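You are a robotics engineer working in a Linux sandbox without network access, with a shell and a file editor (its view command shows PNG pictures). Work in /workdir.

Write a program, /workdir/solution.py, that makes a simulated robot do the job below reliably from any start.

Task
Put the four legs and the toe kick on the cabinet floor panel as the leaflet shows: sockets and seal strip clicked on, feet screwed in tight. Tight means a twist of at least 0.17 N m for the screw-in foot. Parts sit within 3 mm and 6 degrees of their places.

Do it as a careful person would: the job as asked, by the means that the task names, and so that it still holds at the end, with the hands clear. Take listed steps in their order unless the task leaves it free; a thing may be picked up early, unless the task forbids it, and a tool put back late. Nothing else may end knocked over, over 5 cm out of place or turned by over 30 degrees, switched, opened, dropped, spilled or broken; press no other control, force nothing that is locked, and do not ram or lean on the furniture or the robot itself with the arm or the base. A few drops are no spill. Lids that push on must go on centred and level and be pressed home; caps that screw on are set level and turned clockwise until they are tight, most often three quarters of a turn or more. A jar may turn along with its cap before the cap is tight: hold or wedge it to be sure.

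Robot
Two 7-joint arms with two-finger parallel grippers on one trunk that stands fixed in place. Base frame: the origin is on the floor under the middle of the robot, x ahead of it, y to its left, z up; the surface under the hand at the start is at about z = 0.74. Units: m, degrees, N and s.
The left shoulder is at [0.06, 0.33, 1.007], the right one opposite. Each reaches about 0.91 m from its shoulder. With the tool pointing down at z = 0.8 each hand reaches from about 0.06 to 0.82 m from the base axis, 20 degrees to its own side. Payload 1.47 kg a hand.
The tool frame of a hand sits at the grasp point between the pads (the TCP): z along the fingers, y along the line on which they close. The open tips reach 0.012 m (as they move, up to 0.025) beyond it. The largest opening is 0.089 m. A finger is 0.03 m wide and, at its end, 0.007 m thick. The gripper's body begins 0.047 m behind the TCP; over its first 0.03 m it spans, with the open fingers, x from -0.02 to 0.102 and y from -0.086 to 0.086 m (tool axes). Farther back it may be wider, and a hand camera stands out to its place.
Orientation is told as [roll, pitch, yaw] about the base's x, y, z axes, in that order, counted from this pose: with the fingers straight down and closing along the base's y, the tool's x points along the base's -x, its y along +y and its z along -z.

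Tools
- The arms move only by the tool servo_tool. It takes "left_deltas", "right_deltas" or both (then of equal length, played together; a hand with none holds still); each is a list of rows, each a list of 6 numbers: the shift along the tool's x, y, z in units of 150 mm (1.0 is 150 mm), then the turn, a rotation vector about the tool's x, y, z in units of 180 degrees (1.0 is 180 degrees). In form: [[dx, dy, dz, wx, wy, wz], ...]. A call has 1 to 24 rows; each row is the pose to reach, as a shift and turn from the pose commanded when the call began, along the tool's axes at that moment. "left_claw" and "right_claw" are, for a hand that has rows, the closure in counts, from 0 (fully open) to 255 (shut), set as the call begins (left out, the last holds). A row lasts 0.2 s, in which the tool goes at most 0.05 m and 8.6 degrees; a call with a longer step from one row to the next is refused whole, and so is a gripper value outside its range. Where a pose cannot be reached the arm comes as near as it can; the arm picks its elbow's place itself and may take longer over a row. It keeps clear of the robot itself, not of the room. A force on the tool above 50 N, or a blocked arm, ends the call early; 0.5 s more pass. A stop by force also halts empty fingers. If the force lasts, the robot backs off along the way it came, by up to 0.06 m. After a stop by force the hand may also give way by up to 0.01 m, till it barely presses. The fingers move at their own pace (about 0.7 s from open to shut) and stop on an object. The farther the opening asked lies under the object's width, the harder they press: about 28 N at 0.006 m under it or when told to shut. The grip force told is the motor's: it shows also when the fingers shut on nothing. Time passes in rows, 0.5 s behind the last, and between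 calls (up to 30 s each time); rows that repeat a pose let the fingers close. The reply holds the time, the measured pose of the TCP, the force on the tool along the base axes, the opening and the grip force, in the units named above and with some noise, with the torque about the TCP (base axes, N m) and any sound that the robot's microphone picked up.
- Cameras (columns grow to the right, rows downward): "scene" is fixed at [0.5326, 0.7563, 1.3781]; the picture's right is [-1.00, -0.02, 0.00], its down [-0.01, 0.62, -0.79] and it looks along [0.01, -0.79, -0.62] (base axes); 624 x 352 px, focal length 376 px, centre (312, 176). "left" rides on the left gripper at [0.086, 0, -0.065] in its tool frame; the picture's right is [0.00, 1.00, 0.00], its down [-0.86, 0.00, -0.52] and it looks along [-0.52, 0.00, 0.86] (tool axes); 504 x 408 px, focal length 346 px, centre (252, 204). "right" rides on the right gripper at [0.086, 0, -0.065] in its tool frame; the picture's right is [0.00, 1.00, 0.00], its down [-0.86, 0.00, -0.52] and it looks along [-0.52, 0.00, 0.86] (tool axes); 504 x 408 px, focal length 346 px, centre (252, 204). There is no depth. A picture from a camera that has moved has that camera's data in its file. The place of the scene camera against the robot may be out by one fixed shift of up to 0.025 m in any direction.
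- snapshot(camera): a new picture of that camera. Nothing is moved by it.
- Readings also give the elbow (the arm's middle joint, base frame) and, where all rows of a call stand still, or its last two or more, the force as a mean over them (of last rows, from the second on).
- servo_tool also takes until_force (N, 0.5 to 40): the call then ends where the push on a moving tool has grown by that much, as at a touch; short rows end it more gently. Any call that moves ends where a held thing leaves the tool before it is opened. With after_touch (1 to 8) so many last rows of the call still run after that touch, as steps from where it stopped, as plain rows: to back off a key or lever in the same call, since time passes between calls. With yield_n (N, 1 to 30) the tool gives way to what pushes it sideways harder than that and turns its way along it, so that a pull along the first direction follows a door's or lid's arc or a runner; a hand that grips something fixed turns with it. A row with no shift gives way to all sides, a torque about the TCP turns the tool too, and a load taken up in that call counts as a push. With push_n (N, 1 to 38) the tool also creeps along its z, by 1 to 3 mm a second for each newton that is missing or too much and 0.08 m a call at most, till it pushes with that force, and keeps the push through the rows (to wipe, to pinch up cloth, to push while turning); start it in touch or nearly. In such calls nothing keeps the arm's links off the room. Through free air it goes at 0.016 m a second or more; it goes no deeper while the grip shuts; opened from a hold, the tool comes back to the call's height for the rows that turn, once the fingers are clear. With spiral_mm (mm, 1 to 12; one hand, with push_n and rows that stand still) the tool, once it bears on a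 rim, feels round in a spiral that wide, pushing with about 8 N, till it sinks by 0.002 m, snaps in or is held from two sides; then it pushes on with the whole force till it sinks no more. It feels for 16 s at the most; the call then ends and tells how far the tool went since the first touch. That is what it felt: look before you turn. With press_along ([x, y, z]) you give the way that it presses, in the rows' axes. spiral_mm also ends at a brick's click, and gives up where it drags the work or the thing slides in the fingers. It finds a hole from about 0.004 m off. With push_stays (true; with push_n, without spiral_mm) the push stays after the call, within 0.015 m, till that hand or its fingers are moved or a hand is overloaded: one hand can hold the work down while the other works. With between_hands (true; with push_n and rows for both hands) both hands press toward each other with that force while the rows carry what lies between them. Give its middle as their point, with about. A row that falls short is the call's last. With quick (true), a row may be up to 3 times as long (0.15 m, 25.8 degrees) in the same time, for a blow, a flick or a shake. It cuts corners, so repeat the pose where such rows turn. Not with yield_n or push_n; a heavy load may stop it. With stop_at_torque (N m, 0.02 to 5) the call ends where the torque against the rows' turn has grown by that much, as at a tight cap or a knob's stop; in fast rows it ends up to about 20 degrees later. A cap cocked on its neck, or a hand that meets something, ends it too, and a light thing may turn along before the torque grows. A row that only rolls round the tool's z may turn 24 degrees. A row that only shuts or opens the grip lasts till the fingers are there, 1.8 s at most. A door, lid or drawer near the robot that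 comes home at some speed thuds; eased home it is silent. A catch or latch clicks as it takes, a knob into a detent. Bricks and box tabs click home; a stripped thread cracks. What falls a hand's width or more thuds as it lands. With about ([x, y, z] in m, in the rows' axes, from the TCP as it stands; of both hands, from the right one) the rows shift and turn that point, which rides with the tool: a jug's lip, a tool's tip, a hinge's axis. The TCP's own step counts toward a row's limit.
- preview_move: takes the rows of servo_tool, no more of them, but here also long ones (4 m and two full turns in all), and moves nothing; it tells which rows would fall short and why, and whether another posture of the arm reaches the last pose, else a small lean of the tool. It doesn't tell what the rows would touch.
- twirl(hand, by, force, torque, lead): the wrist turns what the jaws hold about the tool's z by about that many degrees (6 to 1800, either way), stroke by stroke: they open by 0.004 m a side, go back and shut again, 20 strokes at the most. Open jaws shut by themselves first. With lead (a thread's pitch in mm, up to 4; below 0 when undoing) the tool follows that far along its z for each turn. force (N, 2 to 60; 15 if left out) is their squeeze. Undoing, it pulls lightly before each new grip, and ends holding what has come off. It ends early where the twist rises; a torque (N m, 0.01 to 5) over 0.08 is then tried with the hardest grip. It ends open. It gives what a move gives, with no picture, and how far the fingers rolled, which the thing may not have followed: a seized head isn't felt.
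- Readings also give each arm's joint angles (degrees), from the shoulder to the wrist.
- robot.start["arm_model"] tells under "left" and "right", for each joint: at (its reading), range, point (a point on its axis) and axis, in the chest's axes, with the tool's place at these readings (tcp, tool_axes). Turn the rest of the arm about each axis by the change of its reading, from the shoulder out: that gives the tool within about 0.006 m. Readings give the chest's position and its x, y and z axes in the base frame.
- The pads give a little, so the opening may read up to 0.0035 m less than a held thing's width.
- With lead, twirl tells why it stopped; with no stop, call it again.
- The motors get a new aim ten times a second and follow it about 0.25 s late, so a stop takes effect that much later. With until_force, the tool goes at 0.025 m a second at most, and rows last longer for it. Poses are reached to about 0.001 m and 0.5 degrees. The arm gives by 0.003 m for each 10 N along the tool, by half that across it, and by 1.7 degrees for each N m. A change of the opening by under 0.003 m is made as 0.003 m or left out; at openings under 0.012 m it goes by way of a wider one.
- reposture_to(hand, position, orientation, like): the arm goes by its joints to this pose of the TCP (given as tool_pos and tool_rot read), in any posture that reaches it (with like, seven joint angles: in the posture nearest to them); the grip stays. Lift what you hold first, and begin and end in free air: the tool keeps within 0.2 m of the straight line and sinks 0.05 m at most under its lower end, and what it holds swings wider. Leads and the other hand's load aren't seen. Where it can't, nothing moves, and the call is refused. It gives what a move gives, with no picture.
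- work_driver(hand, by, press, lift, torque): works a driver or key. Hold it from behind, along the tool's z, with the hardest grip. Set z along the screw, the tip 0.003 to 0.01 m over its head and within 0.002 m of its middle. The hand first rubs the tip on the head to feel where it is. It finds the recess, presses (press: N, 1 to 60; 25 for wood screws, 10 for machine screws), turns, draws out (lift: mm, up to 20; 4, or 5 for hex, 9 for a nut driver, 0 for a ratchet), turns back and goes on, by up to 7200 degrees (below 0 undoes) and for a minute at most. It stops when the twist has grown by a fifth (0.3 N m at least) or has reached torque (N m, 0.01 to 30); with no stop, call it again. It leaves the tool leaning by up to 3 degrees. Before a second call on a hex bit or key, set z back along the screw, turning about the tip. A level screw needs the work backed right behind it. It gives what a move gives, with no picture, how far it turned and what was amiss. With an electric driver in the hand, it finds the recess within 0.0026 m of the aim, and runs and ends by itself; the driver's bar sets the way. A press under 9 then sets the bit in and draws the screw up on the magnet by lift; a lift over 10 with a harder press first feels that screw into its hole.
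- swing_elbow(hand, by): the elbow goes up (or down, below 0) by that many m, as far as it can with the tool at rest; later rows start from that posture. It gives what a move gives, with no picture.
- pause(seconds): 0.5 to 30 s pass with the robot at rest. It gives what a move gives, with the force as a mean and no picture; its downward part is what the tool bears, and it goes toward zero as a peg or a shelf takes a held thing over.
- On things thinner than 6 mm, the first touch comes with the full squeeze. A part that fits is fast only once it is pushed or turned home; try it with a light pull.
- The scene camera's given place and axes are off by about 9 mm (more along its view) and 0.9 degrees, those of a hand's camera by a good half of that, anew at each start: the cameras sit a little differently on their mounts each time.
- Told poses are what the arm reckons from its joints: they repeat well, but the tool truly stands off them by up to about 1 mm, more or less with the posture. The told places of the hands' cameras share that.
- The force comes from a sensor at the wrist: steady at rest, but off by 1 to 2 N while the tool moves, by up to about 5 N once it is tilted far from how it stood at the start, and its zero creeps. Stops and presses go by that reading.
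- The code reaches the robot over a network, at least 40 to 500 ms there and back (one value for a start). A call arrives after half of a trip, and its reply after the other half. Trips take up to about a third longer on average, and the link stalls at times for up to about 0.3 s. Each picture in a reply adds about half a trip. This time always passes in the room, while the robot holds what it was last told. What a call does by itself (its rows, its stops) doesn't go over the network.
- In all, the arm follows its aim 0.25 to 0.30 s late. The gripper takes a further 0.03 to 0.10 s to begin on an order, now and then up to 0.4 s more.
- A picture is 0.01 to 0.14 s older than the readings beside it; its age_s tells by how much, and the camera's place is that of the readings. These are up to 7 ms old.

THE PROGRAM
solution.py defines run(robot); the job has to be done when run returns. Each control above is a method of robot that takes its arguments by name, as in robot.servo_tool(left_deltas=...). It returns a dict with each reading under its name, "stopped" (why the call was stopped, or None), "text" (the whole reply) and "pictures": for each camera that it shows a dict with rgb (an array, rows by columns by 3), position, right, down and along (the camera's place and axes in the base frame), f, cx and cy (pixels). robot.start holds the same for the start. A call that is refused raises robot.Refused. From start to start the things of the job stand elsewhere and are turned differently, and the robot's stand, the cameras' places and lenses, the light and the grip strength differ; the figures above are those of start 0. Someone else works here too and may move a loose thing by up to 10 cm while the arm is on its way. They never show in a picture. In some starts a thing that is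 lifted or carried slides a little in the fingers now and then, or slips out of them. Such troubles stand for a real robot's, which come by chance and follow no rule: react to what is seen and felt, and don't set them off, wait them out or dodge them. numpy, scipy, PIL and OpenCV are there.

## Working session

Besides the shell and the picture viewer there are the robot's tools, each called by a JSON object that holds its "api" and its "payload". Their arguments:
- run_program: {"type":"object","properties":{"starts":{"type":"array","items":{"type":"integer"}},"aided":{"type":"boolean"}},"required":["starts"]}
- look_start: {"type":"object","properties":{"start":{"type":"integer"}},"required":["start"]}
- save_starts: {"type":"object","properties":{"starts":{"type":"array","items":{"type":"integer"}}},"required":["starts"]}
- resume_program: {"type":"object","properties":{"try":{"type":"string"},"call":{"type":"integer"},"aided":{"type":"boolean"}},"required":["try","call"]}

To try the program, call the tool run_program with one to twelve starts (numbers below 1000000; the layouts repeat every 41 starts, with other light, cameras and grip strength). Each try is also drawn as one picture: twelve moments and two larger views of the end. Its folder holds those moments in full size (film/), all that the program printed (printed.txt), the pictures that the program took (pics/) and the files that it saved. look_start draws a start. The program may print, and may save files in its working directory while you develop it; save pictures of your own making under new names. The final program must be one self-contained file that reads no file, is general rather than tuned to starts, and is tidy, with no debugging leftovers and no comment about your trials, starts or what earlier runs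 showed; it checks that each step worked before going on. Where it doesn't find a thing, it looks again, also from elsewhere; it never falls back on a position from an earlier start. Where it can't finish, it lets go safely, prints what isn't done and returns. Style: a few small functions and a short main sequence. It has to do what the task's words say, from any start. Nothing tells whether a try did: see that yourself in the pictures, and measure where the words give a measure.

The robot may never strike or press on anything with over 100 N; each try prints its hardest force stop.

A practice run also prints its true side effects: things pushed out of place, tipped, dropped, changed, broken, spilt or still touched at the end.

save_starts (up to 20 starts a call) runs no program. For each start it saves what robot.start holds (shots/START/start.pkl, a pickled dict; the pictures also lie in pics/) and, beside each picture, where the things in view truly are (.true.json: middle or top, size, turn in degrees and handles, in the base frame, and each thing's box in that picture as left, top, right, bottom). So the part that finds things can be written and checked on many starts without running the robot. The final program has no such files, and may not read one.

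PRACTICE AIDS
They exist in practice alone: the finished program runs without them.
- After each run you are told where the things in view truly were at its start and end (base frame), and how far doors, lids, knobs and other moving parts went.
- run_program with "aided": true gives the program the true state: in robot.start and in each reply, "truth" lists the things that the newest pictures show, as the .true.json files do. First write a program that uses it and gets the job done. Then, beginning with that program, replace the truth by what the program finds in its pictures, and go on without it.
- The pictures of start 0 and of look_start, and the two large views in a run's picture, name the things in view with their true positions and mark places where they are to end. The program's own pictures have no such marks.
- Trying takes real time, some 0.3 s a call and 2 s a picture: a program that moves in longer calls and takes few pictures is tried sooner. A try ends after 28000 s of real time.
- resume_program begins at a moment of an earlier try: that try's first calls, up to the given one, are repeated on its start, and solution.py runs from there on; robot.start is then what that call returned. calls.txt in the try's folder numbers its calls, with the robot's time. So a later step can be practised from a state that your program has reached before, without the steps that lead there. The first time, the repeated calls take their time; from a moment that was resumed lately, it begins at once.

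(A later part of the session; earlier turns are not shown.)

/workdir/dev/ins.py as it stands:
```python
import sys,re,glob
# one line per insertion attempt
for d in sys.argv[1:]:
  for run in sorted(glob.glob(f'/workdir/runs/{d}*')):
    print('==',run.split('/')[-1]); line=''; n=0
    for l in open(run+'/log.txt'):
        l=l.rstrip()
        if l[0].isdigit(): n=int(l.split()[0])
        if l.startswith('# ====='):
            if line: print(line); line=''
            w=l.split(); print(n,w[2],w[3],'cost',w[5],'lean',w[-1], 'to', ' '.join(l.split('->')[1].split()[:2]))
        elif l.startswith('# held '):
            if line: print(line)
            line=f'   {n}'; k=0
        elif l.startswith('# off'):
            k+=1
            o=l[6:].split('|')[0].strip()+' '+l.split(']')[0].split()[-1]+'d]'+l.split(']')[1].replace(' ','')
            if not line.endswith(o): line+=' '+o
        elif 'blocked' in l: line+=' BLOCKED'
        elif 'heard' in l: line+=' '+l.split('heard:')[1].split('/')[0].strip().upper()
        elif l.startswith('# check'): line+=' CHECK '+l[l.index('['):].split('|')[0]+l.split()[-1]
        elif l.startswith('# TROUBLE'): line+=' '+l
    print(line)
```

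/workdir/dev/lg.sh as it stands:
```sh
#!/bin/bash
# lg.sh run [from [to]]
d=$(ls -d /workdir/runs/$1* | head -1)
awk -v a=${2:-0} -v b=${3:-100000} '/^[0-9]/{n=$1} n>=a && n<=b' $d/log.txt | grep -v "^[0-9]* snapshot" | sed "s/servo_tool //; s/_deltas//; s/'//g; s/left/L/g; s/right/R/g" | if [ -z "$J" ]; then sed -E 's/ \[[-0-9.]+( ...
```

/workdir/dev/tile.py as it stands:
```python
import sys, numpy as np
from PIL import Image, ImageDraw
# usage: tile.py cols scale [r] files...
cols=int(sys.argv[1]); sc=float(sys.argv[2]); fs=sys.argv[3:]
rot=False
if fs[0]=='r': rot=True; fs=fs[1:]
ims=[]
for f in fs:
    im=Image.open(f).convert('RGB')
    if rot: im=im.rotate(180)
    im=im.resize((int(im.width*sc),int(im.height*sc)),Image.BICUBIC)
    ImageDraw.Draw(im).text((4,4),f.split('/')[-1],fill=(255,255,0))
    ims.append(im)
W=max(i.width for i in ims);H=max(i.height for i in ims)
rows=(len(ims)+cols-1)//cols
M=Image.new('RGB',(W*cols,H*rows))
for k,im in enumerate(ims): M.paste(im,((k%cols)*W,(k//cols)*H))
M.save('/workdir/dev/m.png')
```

View /workdir/dev/m.png

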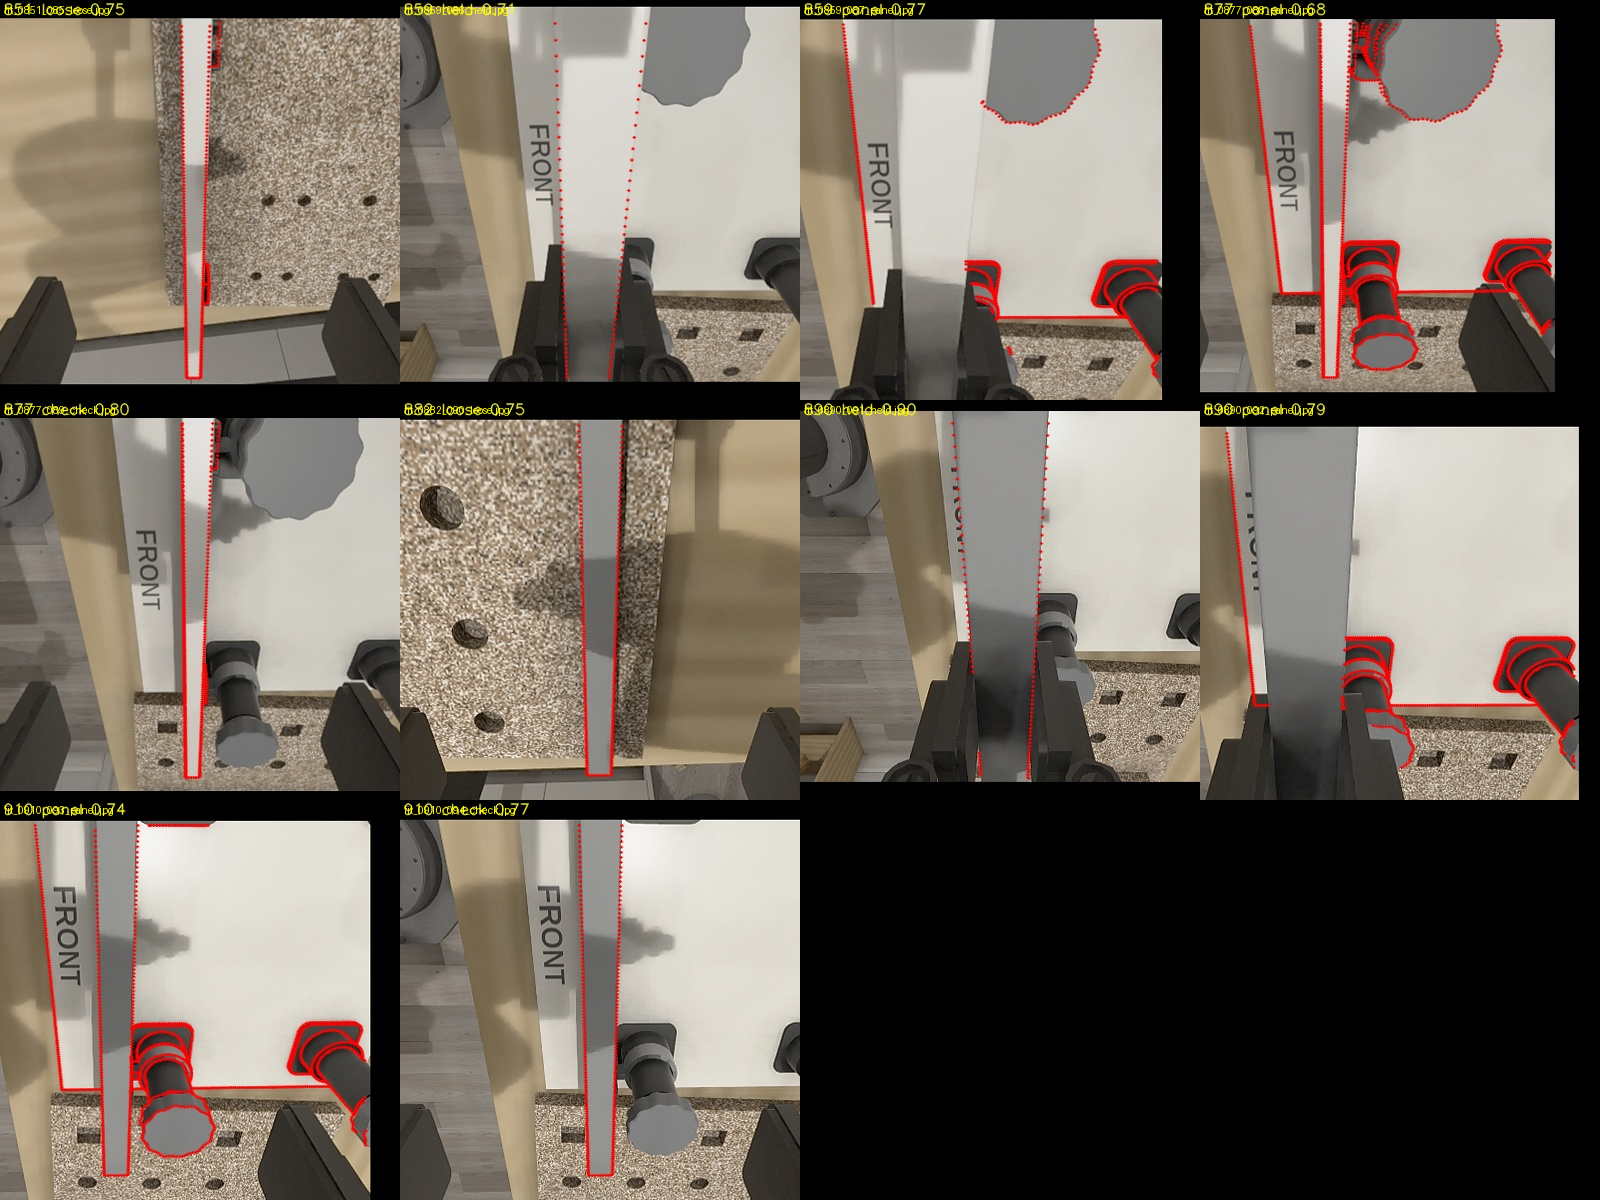

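```bash
cd /workdir; python3 dev/ins.py 019_start5 | cut -c1-420; grep -n TROUBLE runs/019_start5/log.txt runs/019_start7/log.txt; python3 dev/ins.py 019_start7 | tail -32 | grep -v "^[0-9]* foot" | cut -c1-520
```

```text
== 019_start5
63 socket left cost 0.3 lean 0 to [-105.0 100.0
   76 [0.1 -0.1 8.0 0.0d] [0.0 -0.2 7.7 0.1d] [0.2 -0.2 7.0 0.4d] SNAP [-0.1 -0.8 -0.3 0.2d]F14 CHECK [-0.0 -0.3 -0.4 0.91
95 socket right cost 2.8 lean 14 to [105.0 100.0
   108 [-0.3 0.0 10.0 0.0d] [-0.2 -0.1 8.6 0.2d] [0.0 -0.2 7.4 0.9d] SNAP [0.4 -0.8 0.7 0.7d]F15 CHECK [0.1 -0.2 -0.1 0.93
127 socket left cost 0.4 lean 0 to [-105.0 -55.0
 THUD
   141 # TROUBLE the socket is not seen between the fingers
152 socket left cost 0.1 lean 0 to [-105.0 -55.0
   165 [-7.3 -5.6 31.9 -0.1d] [-7.4 -5.4 31.8 -0.1d] [-7.9 -6.5 31.5 1.6d] [-6.8 -5.8 31.4 -2.0d] [-10.2 -10.2 32.3 -0.8d] [-10.3 -10.9 31.9 -0.8d] [-10.4 -11.0 31.9 0.9d] [-10.5 -10.8 31.7 -2.4d] [-5.5 -8.0 31.2 -0.4d] [-5.7 -7.9 31.1 1.6d] [-5.1 -7.3 31.2 -2.3d] [-5.7 -9.8 31.5 -0.1d] [-5.5 -9.7 31.4 -0.1d] [-5.7 -9.7 31.4 1.6d] [-5.2 -9.5 31.2 -2.1d] [-5.9 -9.9 32.0 -0.3d] [-6.3 -10.2 31.8 -0.3d] [-6.6 -10.7 31.5 
   232 [-6.7 -9.3 34.2 -0.2d] [-7.0 -9.5 33.9 -0.2d] [-7.1 -9.8 33.9 1.5d] [-6.7 -9.5 33.7 -2.1d] [-7.1 -9.7 34.6 -0.3d] [-7.3 -10.0 34.4 -0.4d] [-7.9 -10.2 34.5 1.3d] [-7.2 -11.0 34.3 -2.3d] [-6.9 -12.3 34.6 -0.5d] [-7.5 -12.9 34.5 -0.5d] [-7.6 -13.0 34.5 1.5d] [-7.4 -13.8 34.3 -2.6d] [-5.1 -10.6 34.2 0.0d] [-5.4 -11.6 33.8 -0.1d] [-6.2 -11.4 33.7 2.1d] [-5.4 -11.8 33.7 -2.0d] [-4.3 -10.6 34.1 0.2d] [-5.2 -11.5 33.8
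   299 [-6.3 -8.4 34.2 0.0d] [-6.6 -8.7 33.9 0.0d] [-6.9 -9.6 33.5 1.6d] [-6.4 -9.1 33.5 -2.0d] [-4.2 -9.1 34.3 0.1d] [-5.2 -10.1 33.6 0.0d] [-5.4 -9.8 33.6 1.7d] [-5.5 -10.3 33.6 -1.8d] [-4.2 -9.4 33.9 0.3d] [-4.6 -9.9 33.6 0.2d] [-5.3 -10.3 33.4 2.0d] [-4.4 -9.9 33.3 -1.7d] [-4.7 -12.1 34.2 0.0d] [-5.8 -12.5 33.7 0.0d] [-6.1 -12.7 33.6 2.0d] [-5.6 -12.6 33.6 -1.9d] [-4.9 -13.3 34.7 0.0d] [-5.6 -14.2 34.0 -0.1d] [-6
runs/019_start5/log.txt:199:# TROUBLE the socket is not seen between the fingers
runs/019_start5/log.txt:528:# TROUBLE the socket does not go in
runs/019_start7/log.txt:423:# TROUBLE the fingers shut to 0.000 m on the clip
runs/019_start7/log.txt:1036:# TROUBLE the panel is not where it was
runs/019_start7/log.txt:1368:# TROUBLE the seal strip does not go in
125 socket left cost 0.2 lean 0 to [105.0 -55.0
   136 [0.7 0.1 9.9 0.1d] [-1.2 -0.0 7.6 0.0d] [-1.6 -0.2 6.7 0.3d] SNAP [-2.2 -0.9 -1.1 0.0d]F23 CHECK [-1.1 -0.0 -0.8 0.74
157 socket left cost 0.2 lean 0 to [-105.0 -55.0
   169 [-0.7 -0.2 7.5 -0.1d] SNAP [-1.2 0.5 -1.2 -0.1d]F25 CHECK [-0.2 0.4 -0.6 0.68
187 tube right cost 2.2 lean 7 to [105.0 100.0
   200 [-0.4 -0.1 8.3 0.1d] [0.3 -0.1 1.6 0.1d]F11 CHECK [0.3 0.1 -0.1 0.78
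214 tube left cost 4.3 lean 21 to [-105.0 100.0
   227 [-0.1 0.2 15.2 0.0d] [0.2 -0.3 15.0 0.0d] [-0.3 -1.2 8.1 3.1d] [-0.5 -1.6 -1.6 3.1d]F11 CHECK [-0.6 -0.3 0.2 0.88
245 tube right cost 1.0 lean 0 to [-105.0 -55.0
   258 [-0.4 0.4 9.0 0.2d] [0.7 0.1 0.2 0.2d]F11 CHECK [0.7 -0.2 -0.3 0.75
272 tube right cost 0.9 lean 0 to [105.0 -55.0
   284 [-0.3 -0.3 9.2 0.0d] [0.1 0.0 0.5 0.0d]F13 CHECK [0.4 -0.2 -0.3 0.89
298 clip left cost 1.4 lean 0 to [105.0 -55.0
 # TROUBLE the fingers shut to 0.000 m on the clip
318 clip left cost 1.1 lean 0 to [105.0 -55.0
   329 [-0.3 -0.9 45.9 0.1d] [-0.7 -0.7 0.2 0.1d]F2 CHECK [-0.4 -0.2 0.0 0.72
342 clip left cost 2.0 lean 0 to [-105.0 -55.0
   353 [-0.5 0.4 46.9 0.1d] [-0.1 -0.0 0.5 0.1d]F3 CHECK [0.3 0.0 -0.0 0.73
   377 [0.7 0.3 -0.3 -0.0d] [0.6 0.2 -1.3 -0.0d]F3 CHECK [0.4 0.4 -0.4 0.76 CHECK [0.3 -0.9 -0.0 0.51
   487 [-0.1 -0.5 4.3 -0.1d] [-0.0 1.4 -0.2 -0.1d] [-1.2 1.8 -1.3 -0.1d]F2 CHECK [-0.0 -1.0 -0.5 0.79 CHECK [0.1 -0.3 -0.3 0.66
   623 [-0.4 -0.5 -0.1 -0.1d] [-0.6 0.2 -0.1 0.0d]F3 CHECK [0.2 0.7 -0.5 0.72 CHECK [0.1 -0.7 -0.4 0.54
   697 [-0.2 0.6 0.4 0.0d] [-0.4 0.3 0.3 0.1d]F3 CHECK [-1.0 1.0 -0.1 0.58 CHECK [1.0 -1.1 -0.2 0.56
761 toe kick cost cost lean 0 to [0.0 -97.7
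   774 [-0.3 -0.1 27.8 0.1d] [-1.1 -0.5 25.1 -0.0d] [-1.2 -1.6 22.5 0.5d] [-1.7 -2.8 19.1 -0.8d] [0.2 -0.1 22.0 -0.1d] [-0.6 -0.9 19.5 -0.1d] [-1.1 -1.1 16.3 0.3d] [0.2 -4.4 0.5 0.1d]F31 # TROUBLE the panel is not where it was
819 seal strip cost cost lean 0 to [0.0 -97.7
   832 [0.7 -1.4 25.1 -0.3d] [0.6 0.9 24.6 -0.3d] [0.5 1.9 24.1 0.5d] [0.5 1.9 24.0 -1.0d] [1.1 -3.7 24.8 -0.2d] [1.1 -3.3 24.7 -0.2d] [1.4 -3.1 24.7 0.3d] [0.9 -1.7 24.6 -0.7d] [2.1 -1.0 24.2 -0.2d] [0.9 1.0 23.7 -0.2d] [-0.2 2.3 18.5 0.3d] [-0.7 3.7 13.7 -0.6d] [0.1 -0.9 10.1 0.0d] [0.2 -0.2 9.3 0.0d] [0.2 0.3 9.2 0.4d] [-0.3 1.3 9.4 0.4d] [0.4 -0.1 9.8 -0.2d] [0.4 0.6 9.4 -0.1d] [0.3 0.2 9.6 0.0d] [-0.1 0.2 9.6 -1.3d] [-0.0 -0.8 10.0 0.1d] [0.0 0.4 9.5 0.2d] [-0.1 -0.3 9.6 0.6d] [-0.3 0.2 9.5 -0.7d] [0.1 -0.1 9.
   899 [-0.1 -0.1 9.3 0.1d] [-0.1 0.3 9.1 0.1d] [0.0 0.2 9.1 0.6d] [-0.5 0.6 9.0 -0.3d] [0.1 -0.7 9.3 0.2d] [0.1 0.3 8.7 0.2d] [0.1 0.3 8.7 0.7d] [-0.0 -0.0 8.6 -0.4d] [-0.2 -0.2 9.2 0.1d] [-0.2 0.3 8.9 0.1d] [0.0 0.4 8.9 0.6d] [-0.2 0.6 8.8 -0.8d] [0.1 -0.4 9.1 -0.1d] [-0.0 -0.1 8.9 -0.1d] [0.3 -0.0 8.8 0.5d] [-0.0 -0.0 8.8 -0.9d] [0.0 -0.2 8.6 -0.1d] [0.0 0.1 8.6 -0.1d] [0.3 0.2 8.6 0.8d] [-0.1 0.1 8.8 -0.6d] [-0.3 -0.7 9.3 -0.1d] [-0.2 -0.3 9.0 -0.0d] [0.0 -0.4 9.0 0.5d] [-0.3 -0.4 8.9 -0.4d] [-0.1 -0.9 9.1 0.1d
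   966 [0.2 -0.5 8.1 -0.1d] [0.1 -0.4 7.7 -0.1d] [0.3 0.4 7.6 0.6d] [-0.1 -0.2 7.7 -0.6d] [0.5 -0.1 7.9 0.0d] [0.6 0.1 7.5 0.0d] [0.5 0.5 7.7 0.8d] [0.3 0.2 7.7 -0.6d] [0.5 -0.3 7.8 0.1d] [0.4 0.2 7.6 0.1d] [0.4 0.7 7.5 0.3d] [0.2 0.8 7.2 -0.8d] [-0.1 -0.5 7.6 -0.1d] [-0.2 0.2 7.6 -0.1d] [-0.0 0.8 7.3 0.7d] [-0.1 0.9 7.3 -0.5d] [-0.1 -0.5 7.8 -0.1d] [-0.2 -0.1 7.7 -0.1d] [-0.0 0.2 7.7 0.7d] [-0.2 0.9 7.6 -0.2d] [0.4 -0.4 7.7 0.1d] [0.1 0.1 7.7 0.1d] [0.1 -0.1 7.4 0.6d] [-0.3 -0.1 6.7 -0.8d] [-0.3 -0.2 7.7 -0.2d] [-
```

```bash
cd /workdir; W=170 dev/lg.sh 019_start5 131 150 | grep -v "pause\|candidate"; W=170 dev/lg.sh 019_start7 298 318 | grep -v "pause\|candidate \(socket\|toe\)"; ls runs/019_start5/pics | sed -n '50,75p' | grep png | tr '\n' ' '; ls runs/019_start7/fit_030* runs/019_start7/fit_07[6-9]* runs/019_start7/fit_08[0-2]*
```

```text
# loose socket [-1.4 0.7 -0.1 | -0.0 -0.0 -0.1] 0.78
133 L_claw=77,L=2 t=244.8 | [0.4582,0.3042,0.8153] [0.2,-0.1,76.0] [0.6,0.6,0.0] [-0.09,0.07,0.0] 0.0621
134 until_force=6,L=6 t=246.9 | [0.4582,0.3034,0.7888] [0.1,-0.1,75.9] [0.3,0.5,0.2] [-0.07,0.03,0.0] 0.0621
135 L=1 t=248.0 | [0.4579,0.3033,0.7886] [0.1,-0.1,75.4] [0.3,0.6,0.1] [-0.1,0.04,0.0] 0.0621
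136 L_claw=254,L=1 t=249.9 | [0.458,0.3033,0.7888] [0.0,-0.1,75.4] [0.3,0.4,0.1] [-0.07,0.02,0.0] 0.0439
137 L=4 t=251.6 | [0.4583,0.3039,0.8138] [0.0,-0.1,75.5] [0.4,0.4,-0.5] [-0.06,0.05,-0.01] 0.0439
138 L=24 t=257.4 | [0.5146,0.1398,0.9158] [0.2,-0.1,-132.9] [0.4,0.3,-0.2] [-0.05,0.07,-0.01] 0.0437
139 L=5 t=259.3 | [0.5257,0.1085,0.8897] [0.2,0.0,-104.2] [0.2,0.1,0.2] [-0.04,0.02,0.0] 0.0437
# held-wide 0.12 0.13 [-4.7 0.5 -0.5 | -0.2 -0.5 -0.4]
# held socket in tool [-2.0 -0.7 8.7 | -0.1 0.3 164.4] moved [-0.9 1.0 -2.2 | 0.2 0.4 0.3] 0.12
# TROUBLE the socket is not seen between the fingers
142 L_claw=203,L=1 t=264.3 | [0.5253,0.1087,0.8895] [0.1,0.0,-104.3] [0.4,0.3,0.0] [-0.05,0.06,-0.01] 0.0179
143 L=1 t=265.4 | [0.5248,0.1089,0.9291] [0.1,0.0,-104.2] [0.0,0.1,0.2] [-0.02,0.01,-0.01] 0.0179
144 L_claw=0,L=22 t=271.2 | [0.563,0.3241,1.0603] [0.1,25.4,108.2] [0.8,0.6,0.2] [-0.08,0.1,-0.08] 0.0888
147 L_claw=0,L=12 t=276.5 | [0.6092,0.3135,1.0566] [0.1,15.2,178.3] [0.3,0.4,-0.1] [-0.05,0.02,-0.03] 0.0888
150 L_claw=0,L=12 t=281.6 | [0.5825,0.3549,1.0575] [-0.1,14.8,-111.8] [0.4,0.2,0.1] [-0.03,0.05,0.0] 0.0888
# panel [636.5 4.5 760.4 | 0.1 -0.1 -90.2] 0.76
# check tube [0.4 -0.2 -0.3 | 0.0 -0.0 0.1] 0.89
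# STATE 298
# ===== clip L cost 1.4 [713.6 247.8 776.0 | -0.0 0.0 -91.3] -> [105.0 -55.0 40.0 | 0.0 0.0 0.0] lean 0
299 R=15 t=444.4 | [0.2995,-0.4788,1.0377] [0.1,0.1,-180.0] [-0.3,0.1,0.1] [0.01,-0.02,0.0] 0.0888
300 reposture_to hand=R,position=[0.3, -0.479, 1.037],orientation=[0.0, 0.0, 180.0],like=[0.0, -30.0, 0.0, 130.0, 0.0, 70.0, 0.0] t=445.9 | [0.3002,-0.4784,1.0372] [0.1,-
301 L_claw=0,L=15 t=449.6 | [0.7121,0.2445,0.8868] [0.1,0.2,133.5] [0.1,1.0,-0.3] [-0.15,0.02,0.0] 0.0883
# loose clip [-0.1 -0.2 0.1 | -0.0 0.0 0.3] 0.77
304 L_claw=77,L=2 t=452.0 | [0.714,0.2485,0.8104] [0.1,0.3,133.6] [0.1,0.5,0.5] [-0.08,0.0,0.02] 0.0623
305 until_force=6,L=5 t=453.6 | [0.7135,0.2482,0.7854] [0.1,-0.3,134.1] [-0.3,0.4,-0.1] [-0.06,-0.05,0.0] 0.0623
306 L=1 t=454.5 | [0.7134,0.2483,0.7853] [0.0,-0.2,134.1] [-0.1,0.7,-0.1] [-0.1,-0.02,0.0] 0.0623
307 L_claw=254,L=1 t=455.9 | [0.7134,0.2487,0.7852] [0.0,0.2,133.6] [-0.3,0.5,0.1] [-0.06,-0.04,0.01] 0.0
# TROUBLE the fingers shut to 0.000 m on the clip
308 L_claw=203,L=1 t=456.9 | [0.7134,0.2487,0.7852] [0.0,0.2,133.6] [0.0,0.3,-0.1] [-0.04,0.01,0.01] 0.0179
309 L=1 t=458.6 | [0.7131,0.2484,0.8237] [0.0,0.1,133.6] [-0.2,0.2,-0.1] [-0.03,-0.03,0.01] 0.0179
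310 L_claw=0,L=9 t=461.8 | [0.6183,0.3222,1.0627] [0.1,24.9,108.6] [-0.2,0.6,0.0] [-0.07,-0.04,0.01] 0.0888
313 L_claw=0,L=12 t=466.1 | [0.6646,0.3131,1.0604] [0.1,15.0,178.6] [-0.5,0.5,-0.3] [-0.08,-0.1,-0.01] 0.0888
316 L_claw=0,L=12 t=470.4 | [0.6374,0.3544,1.0605] [0.1,15.1,-111.5] [-0.4,0.4,-0.1] [-0.06,-0.06,-0.01] 0.0888
# candidate clip [715.3 337.9 775.6 | -0.0 -0.0 -91.4] 0.58 0.75
# candidate clip [653.4 265.1 775.3 | -0.0 0.0 -91.5] 0.55 0.74
# candidate clip [588.4 127.2 776.0 | -0.0 -0.0 -90.4] 0.26 0.17
# candidate clip [737.6 70.5 776.7 | 0.0 -0.0 -109.4] 0.23 0.2
# STATE 318
# ===== clip L cost 1.1 [653.4 265.1 775.3 | -0.0 0.0 -91.5] -> [105.0 -55.0 40.0 | 0.0 0.0 0.0] lean 0
119_left.png 125_right.png 134_right.png 155_right.png 161_left.png 171_left.png 177_left.png 180_left.png 184_left.png 189_left.png 199_left.png 271_left.png 343_left.png runs/019_start7/fit_0303_041_loose.jpg
runs/019_start7/fit_0761_082_panel.jpg
runs/019_start7/fit_0761_083_check.jpg
runs/019_start7/fit_0766_084_loose.jpg
runs/019_start7/fit_0774_085_held.jpg
runs/019_start7/fit_0774_086_panel.jpg
runs/019_start7/fit_0808_087_panel.jpg
runs/019_start7/fit_0824_088_loose.jpg
```

```bash
cd /workdir; python3 dev/tile.py 4 0.9 runs/019_start5/pics/{161,171,199}_left.png runs/019_start5/fit_0141* runs/019_start7/fit_076[6-9]* runs/019_start7/fit_0774* runs/019_start7/fit_0808*; W=170 dev/lg.sh 019_start7 763 808 | grep -v "pause\|^# off"
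```

```text
763 reposture_to hand=R,position=[0.3, -0.479, 1.037],orientation=[0.0, 0.0, 180.0],like=[0.0, -30.0, 0.0, 130.0, 0.0, 70.0, 0.0] t=1275.3 | [0.2997,-0.4786,1.0373] [0.0,
764 L_claw=0,L=12 t=1279.1 | [0.6563,0.4203,0.9333] [0.0,0.1,178.9] [0.1,0.3,-0.2] [-0.06,-0.01,0.02] 0.0888
# loose toe kick [-1.2 -1.1 0.2 | 0.0 0.0 0.3] 0.59
767 L_claw=168,L=2 t=1282.8 | [0.658,0.4209,0.8812] [-0.2,0.1,178.9] [0.1,0.4,-0.2] [-0.08,-0.01,0.03] 0.0299
768 until_force=6,L=10 t=1285.4 | [0.6583,0.4208,0.834] [-0.1,0.0,179.4] [-0.1,0.3,-0.1] [-0.06,-0.03,0.04] 0.0299
769 L=1 t=1286.2 | [0.6583,0.421,0.8341] [-0.2,0.0,179.4] [0.0,0.4,-0.1] [-0.07,0.0,0.04] 0.0299
770 L_claw=254,L=1 t=1287.5 | [0.6576,0.421,0.8341] [0.1,-0.4,179.0] [-1.5,-1.2,0.6] [-0.17,0.1,-0.08] 0.0131
771 L=4 t=1288.9 | [0.6584,0.4218,0.8591] [-0.1,0.1,179.2] [0.2,0.3,-2.9] [-0.05,-0.07,0.02] 0.0131
772 L=17 t=1293.7 | [0.5405,0.0421,0.9476] [0.1,-0.1,-89.9] [0.2,0.5,-3.1] [0.01,0.02,0.03] 0.0129
# held-wide 0.57 0.74 [-1.1 0.1 2.6 | -0.1 -1.2 0.0]
# held toe kick in tool [-34.0 -0.7 -14.6 | 0.3 -0.5 -0.1] moved [-0.7 -0.7 3.8 | -0.2 -0.9 -0.1] 0.74
# panel [635.0 7.8 759.1 | 0.0 0.0 -89.6] 0.64
775 L=2 t=1299.1 | [0.5384,0.0418,0.8784] [0.5,0.4,-89.9] [0.4,0.4,-3.1] [0.03,0.05,0.03] 0.0129
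776 L=1 t=1300.7 | [0.5381,0.0411,0.8696] [0.4,0.0,-89.6] [-0.4,1.4,-0.3] [-0.29,0.05,-0.06] 0.0129
777 L=1 t=1301.5 | [0.538,0.0412,0.8687] [0.4,-0.2,-89.6] [-1.4,1.4,2.3] [-0.38,0.11,-0.08] 0.0129
778 until_force=3,L=9 t=1302.8 | [0.5377,0.0413,0.8682] [0.3,-0.2,-89.6] [0.4,0.3,-2.1] [-0.08,0.05,0.01] 0.0129 >> row 3: TOUCH; cmd=line
779 L=4 t=1304.2 | [0.5374,0.0421,0.8655] [0.3,-0.2,-89.7] [-0.3,1.3,1.3] [-0.46,0.04,-0.08] 0.0131
780 L=3 t=1305.5 | [0.5363,0.0425,0.8634] [0.4,-0.2,-89.5] [0.6,1.6,1.3] [-0.43,-0.04,0.07] 0.0129
781 stop_at_torque=0.2,L=6 t=1307.3 | [0.536,0.0422,0.8629] [0.4,-0.1,-89.2] [-0.7,1.2,1.2] [-0.4,0.06,-0.11] 0.0129
782 L=3 t=1308.6 | [0.5351,0.0427,0.8611] [0.6,-0.2,-89.1] [1.1,0.2,1.3] [-0.5,-0.08,-0.04] 0.0129
783 stop_at_torque=0.2,L=12 t=1312.0 | [0.5356,0.0429,0.8599] [0.4,0.6,-90.5] [0.5,0.1,-2.9] [0.06,0.04,0.04] 0.0129
784 L=2 t=1313.0 | [0.5352,0.0432,0.8659] [0.4,0.6,-90.5] [0.4,0.1,-3.0] [0.06,0.04,0.03] 0.0129
785 L=1 t=1314.1 | [0.5376,0.0395,0.8682] [0.3,0.3,-89.7] [-0.1,0.3,-3.2] [0.03,0.0,0.04] 0.0129
786 L=1 t=1315.0 | [0.5381,0.0388,0.8672] [0.2,0.4,-89.6] [-1.1,0.3,-3.0] [0.07,0.04,0.1] 0.0129
787 until_force=3,L=9 t=1316.8 | [0.5378,0.0389,0.8625] [0.3,0.1,-89.8] [0.1,0.3,-2.3] [-0.06,0.04,0.0] 0.0129 >> row 6: TOUCH; cmd=line
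788 L=4 t=1318.3 | [0.5371,0.0396,0.8599] [0.4,-0.2,-89.8] [0.2,0.7,1.0] [-0.54,0.0,0.0] 0.0129
789 L=3 t=1319.5 | [0.5368,0.0405,0.857] [0.4,-0.1,-89.7] [0.2,1.2,1.3] [-0.49,-0.01,0.03] 0.0129
790 stop_at_torque=0.2,L=6 t=1321.7 | [0.5367,0.0402,0.8568] [0.5,0.0,-89.4] [0.2,0.8,0.5] [-0.39,0.03,-0.07] 0.0129
791 until_force=6,L=4 t=1323.0 | [0.5368,0.0404,0.8551] [0.4,0.0,-89.2] [0.5,1.1,-1.4] [0.11,0.02,-0.09] 0.0131 >> row 3: TOUCH; cmd=line
792 L=3 t=1324.3 | [0.5366,0.0401,0.855] [0.6,0.1,-89.3] [-0.3,1.1,3.6] [-0.26,0.03,-0.03] 0.0131
793 L=3 t=1325.5 | [0.5359,0.0401,0.8549] [1.0,0.2,-89.3] [0.5,0.5,7.3] [-0.19,-0.05,-0.04] 0.0131
794 L=3 t=1326.8 | [0.536,0.0401,0.8549] [0.9,0.2,-89.3] [-1.4,1.1,12.3] [-0.17,0.1,-0.05] 0.0131
795 L=3 t=1328.0 | [0.5355,0.04,0.8549] [1.3,0.2,-89.3] [-0.9,0.7,16.9] [0.04,0.04,-0.03] 0.0129
796 L=3 t=1329.2 | [0.5354,0.0399,0.8548] [1.4,0.2,-89.3] [-2.1,1.3,22.8] [0.07,0.06,-0.02] 0.0129
797 L=4 t=1330.7 | [0.5349,0.04,0.8546] [1.8,-0.1,-89.3] [-0.8,0.9,25.5] [0.03,-0.01,-0.02] 0.0129
798 L=3 t=1331.9 | [0.5345,0.0402,0.8534] [2.0,-0.3,-89.3] [-0.5,1.0,28.4] [-0.09,0.02,-0.03] 0.0129
799 L=3 t=1333.2 | [0.534,0.0401,0.8501] [2.3,-0.5,-89.4] [0.3,0.3,27.7] [-0.17,-0.2,-0.07] 0.0129
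800 L=3 t=1334.4 | [0.5339,0.0404,0.8469] [2.5,-0.5,-89.4] [1.3,-0.8,28.1] [-0.11,-0.23,-0.06] 0.0129
801 L=3 t=1335.7 | [0.534,0.0404,0.8439] [2.5,-0.5,-89.5] [2.1,-0.2,28.7] [-0.1,-0.34,-0.03] 0.0129
802 L=3 t=1336.9 | [0.534,0.0407,0.8407] [2.5,-0.6,-89.6] [2.4,-0.5,28.4] [-0.07,-0.3,-0.09] 0.0131
803 L=6 t=1338.8 | [0.5342,0.0412,0.8408] [2.5,-0.7,-89.6] [1.2,0.7,-1.9] [-0.13,-0.04,0.07] 0.0129
804 L_claw=168,L=1 t=1339.8 | [0.5349,0.0404,0.8409] [2.5,-0.7,-89.6] [0.2,0.5,-0.3] [-0.09,0.01,0.03] 0.0304
805 L=5 t=1341.5 | [0.5349,0.041,0.8848] [2.5,-0.7,-89.6] [0.3,0.7,-0.3] [-0.12,0.02,0.02] 0.0304
806 L_claw=0,L=3 t=1342.7 | [0.5309,0.0422,0.9408] [2.7,-0.8,-89.6] [-0.1,0.3,-0.3] [-0.07,-0.03,0.03] 0.0888
# wide 0.35 0.34
# panel [634.7 6.7 758.2 | 0.1 -0.1 -89.5] 0.35
# TROUBLE the panel is not where it was
```

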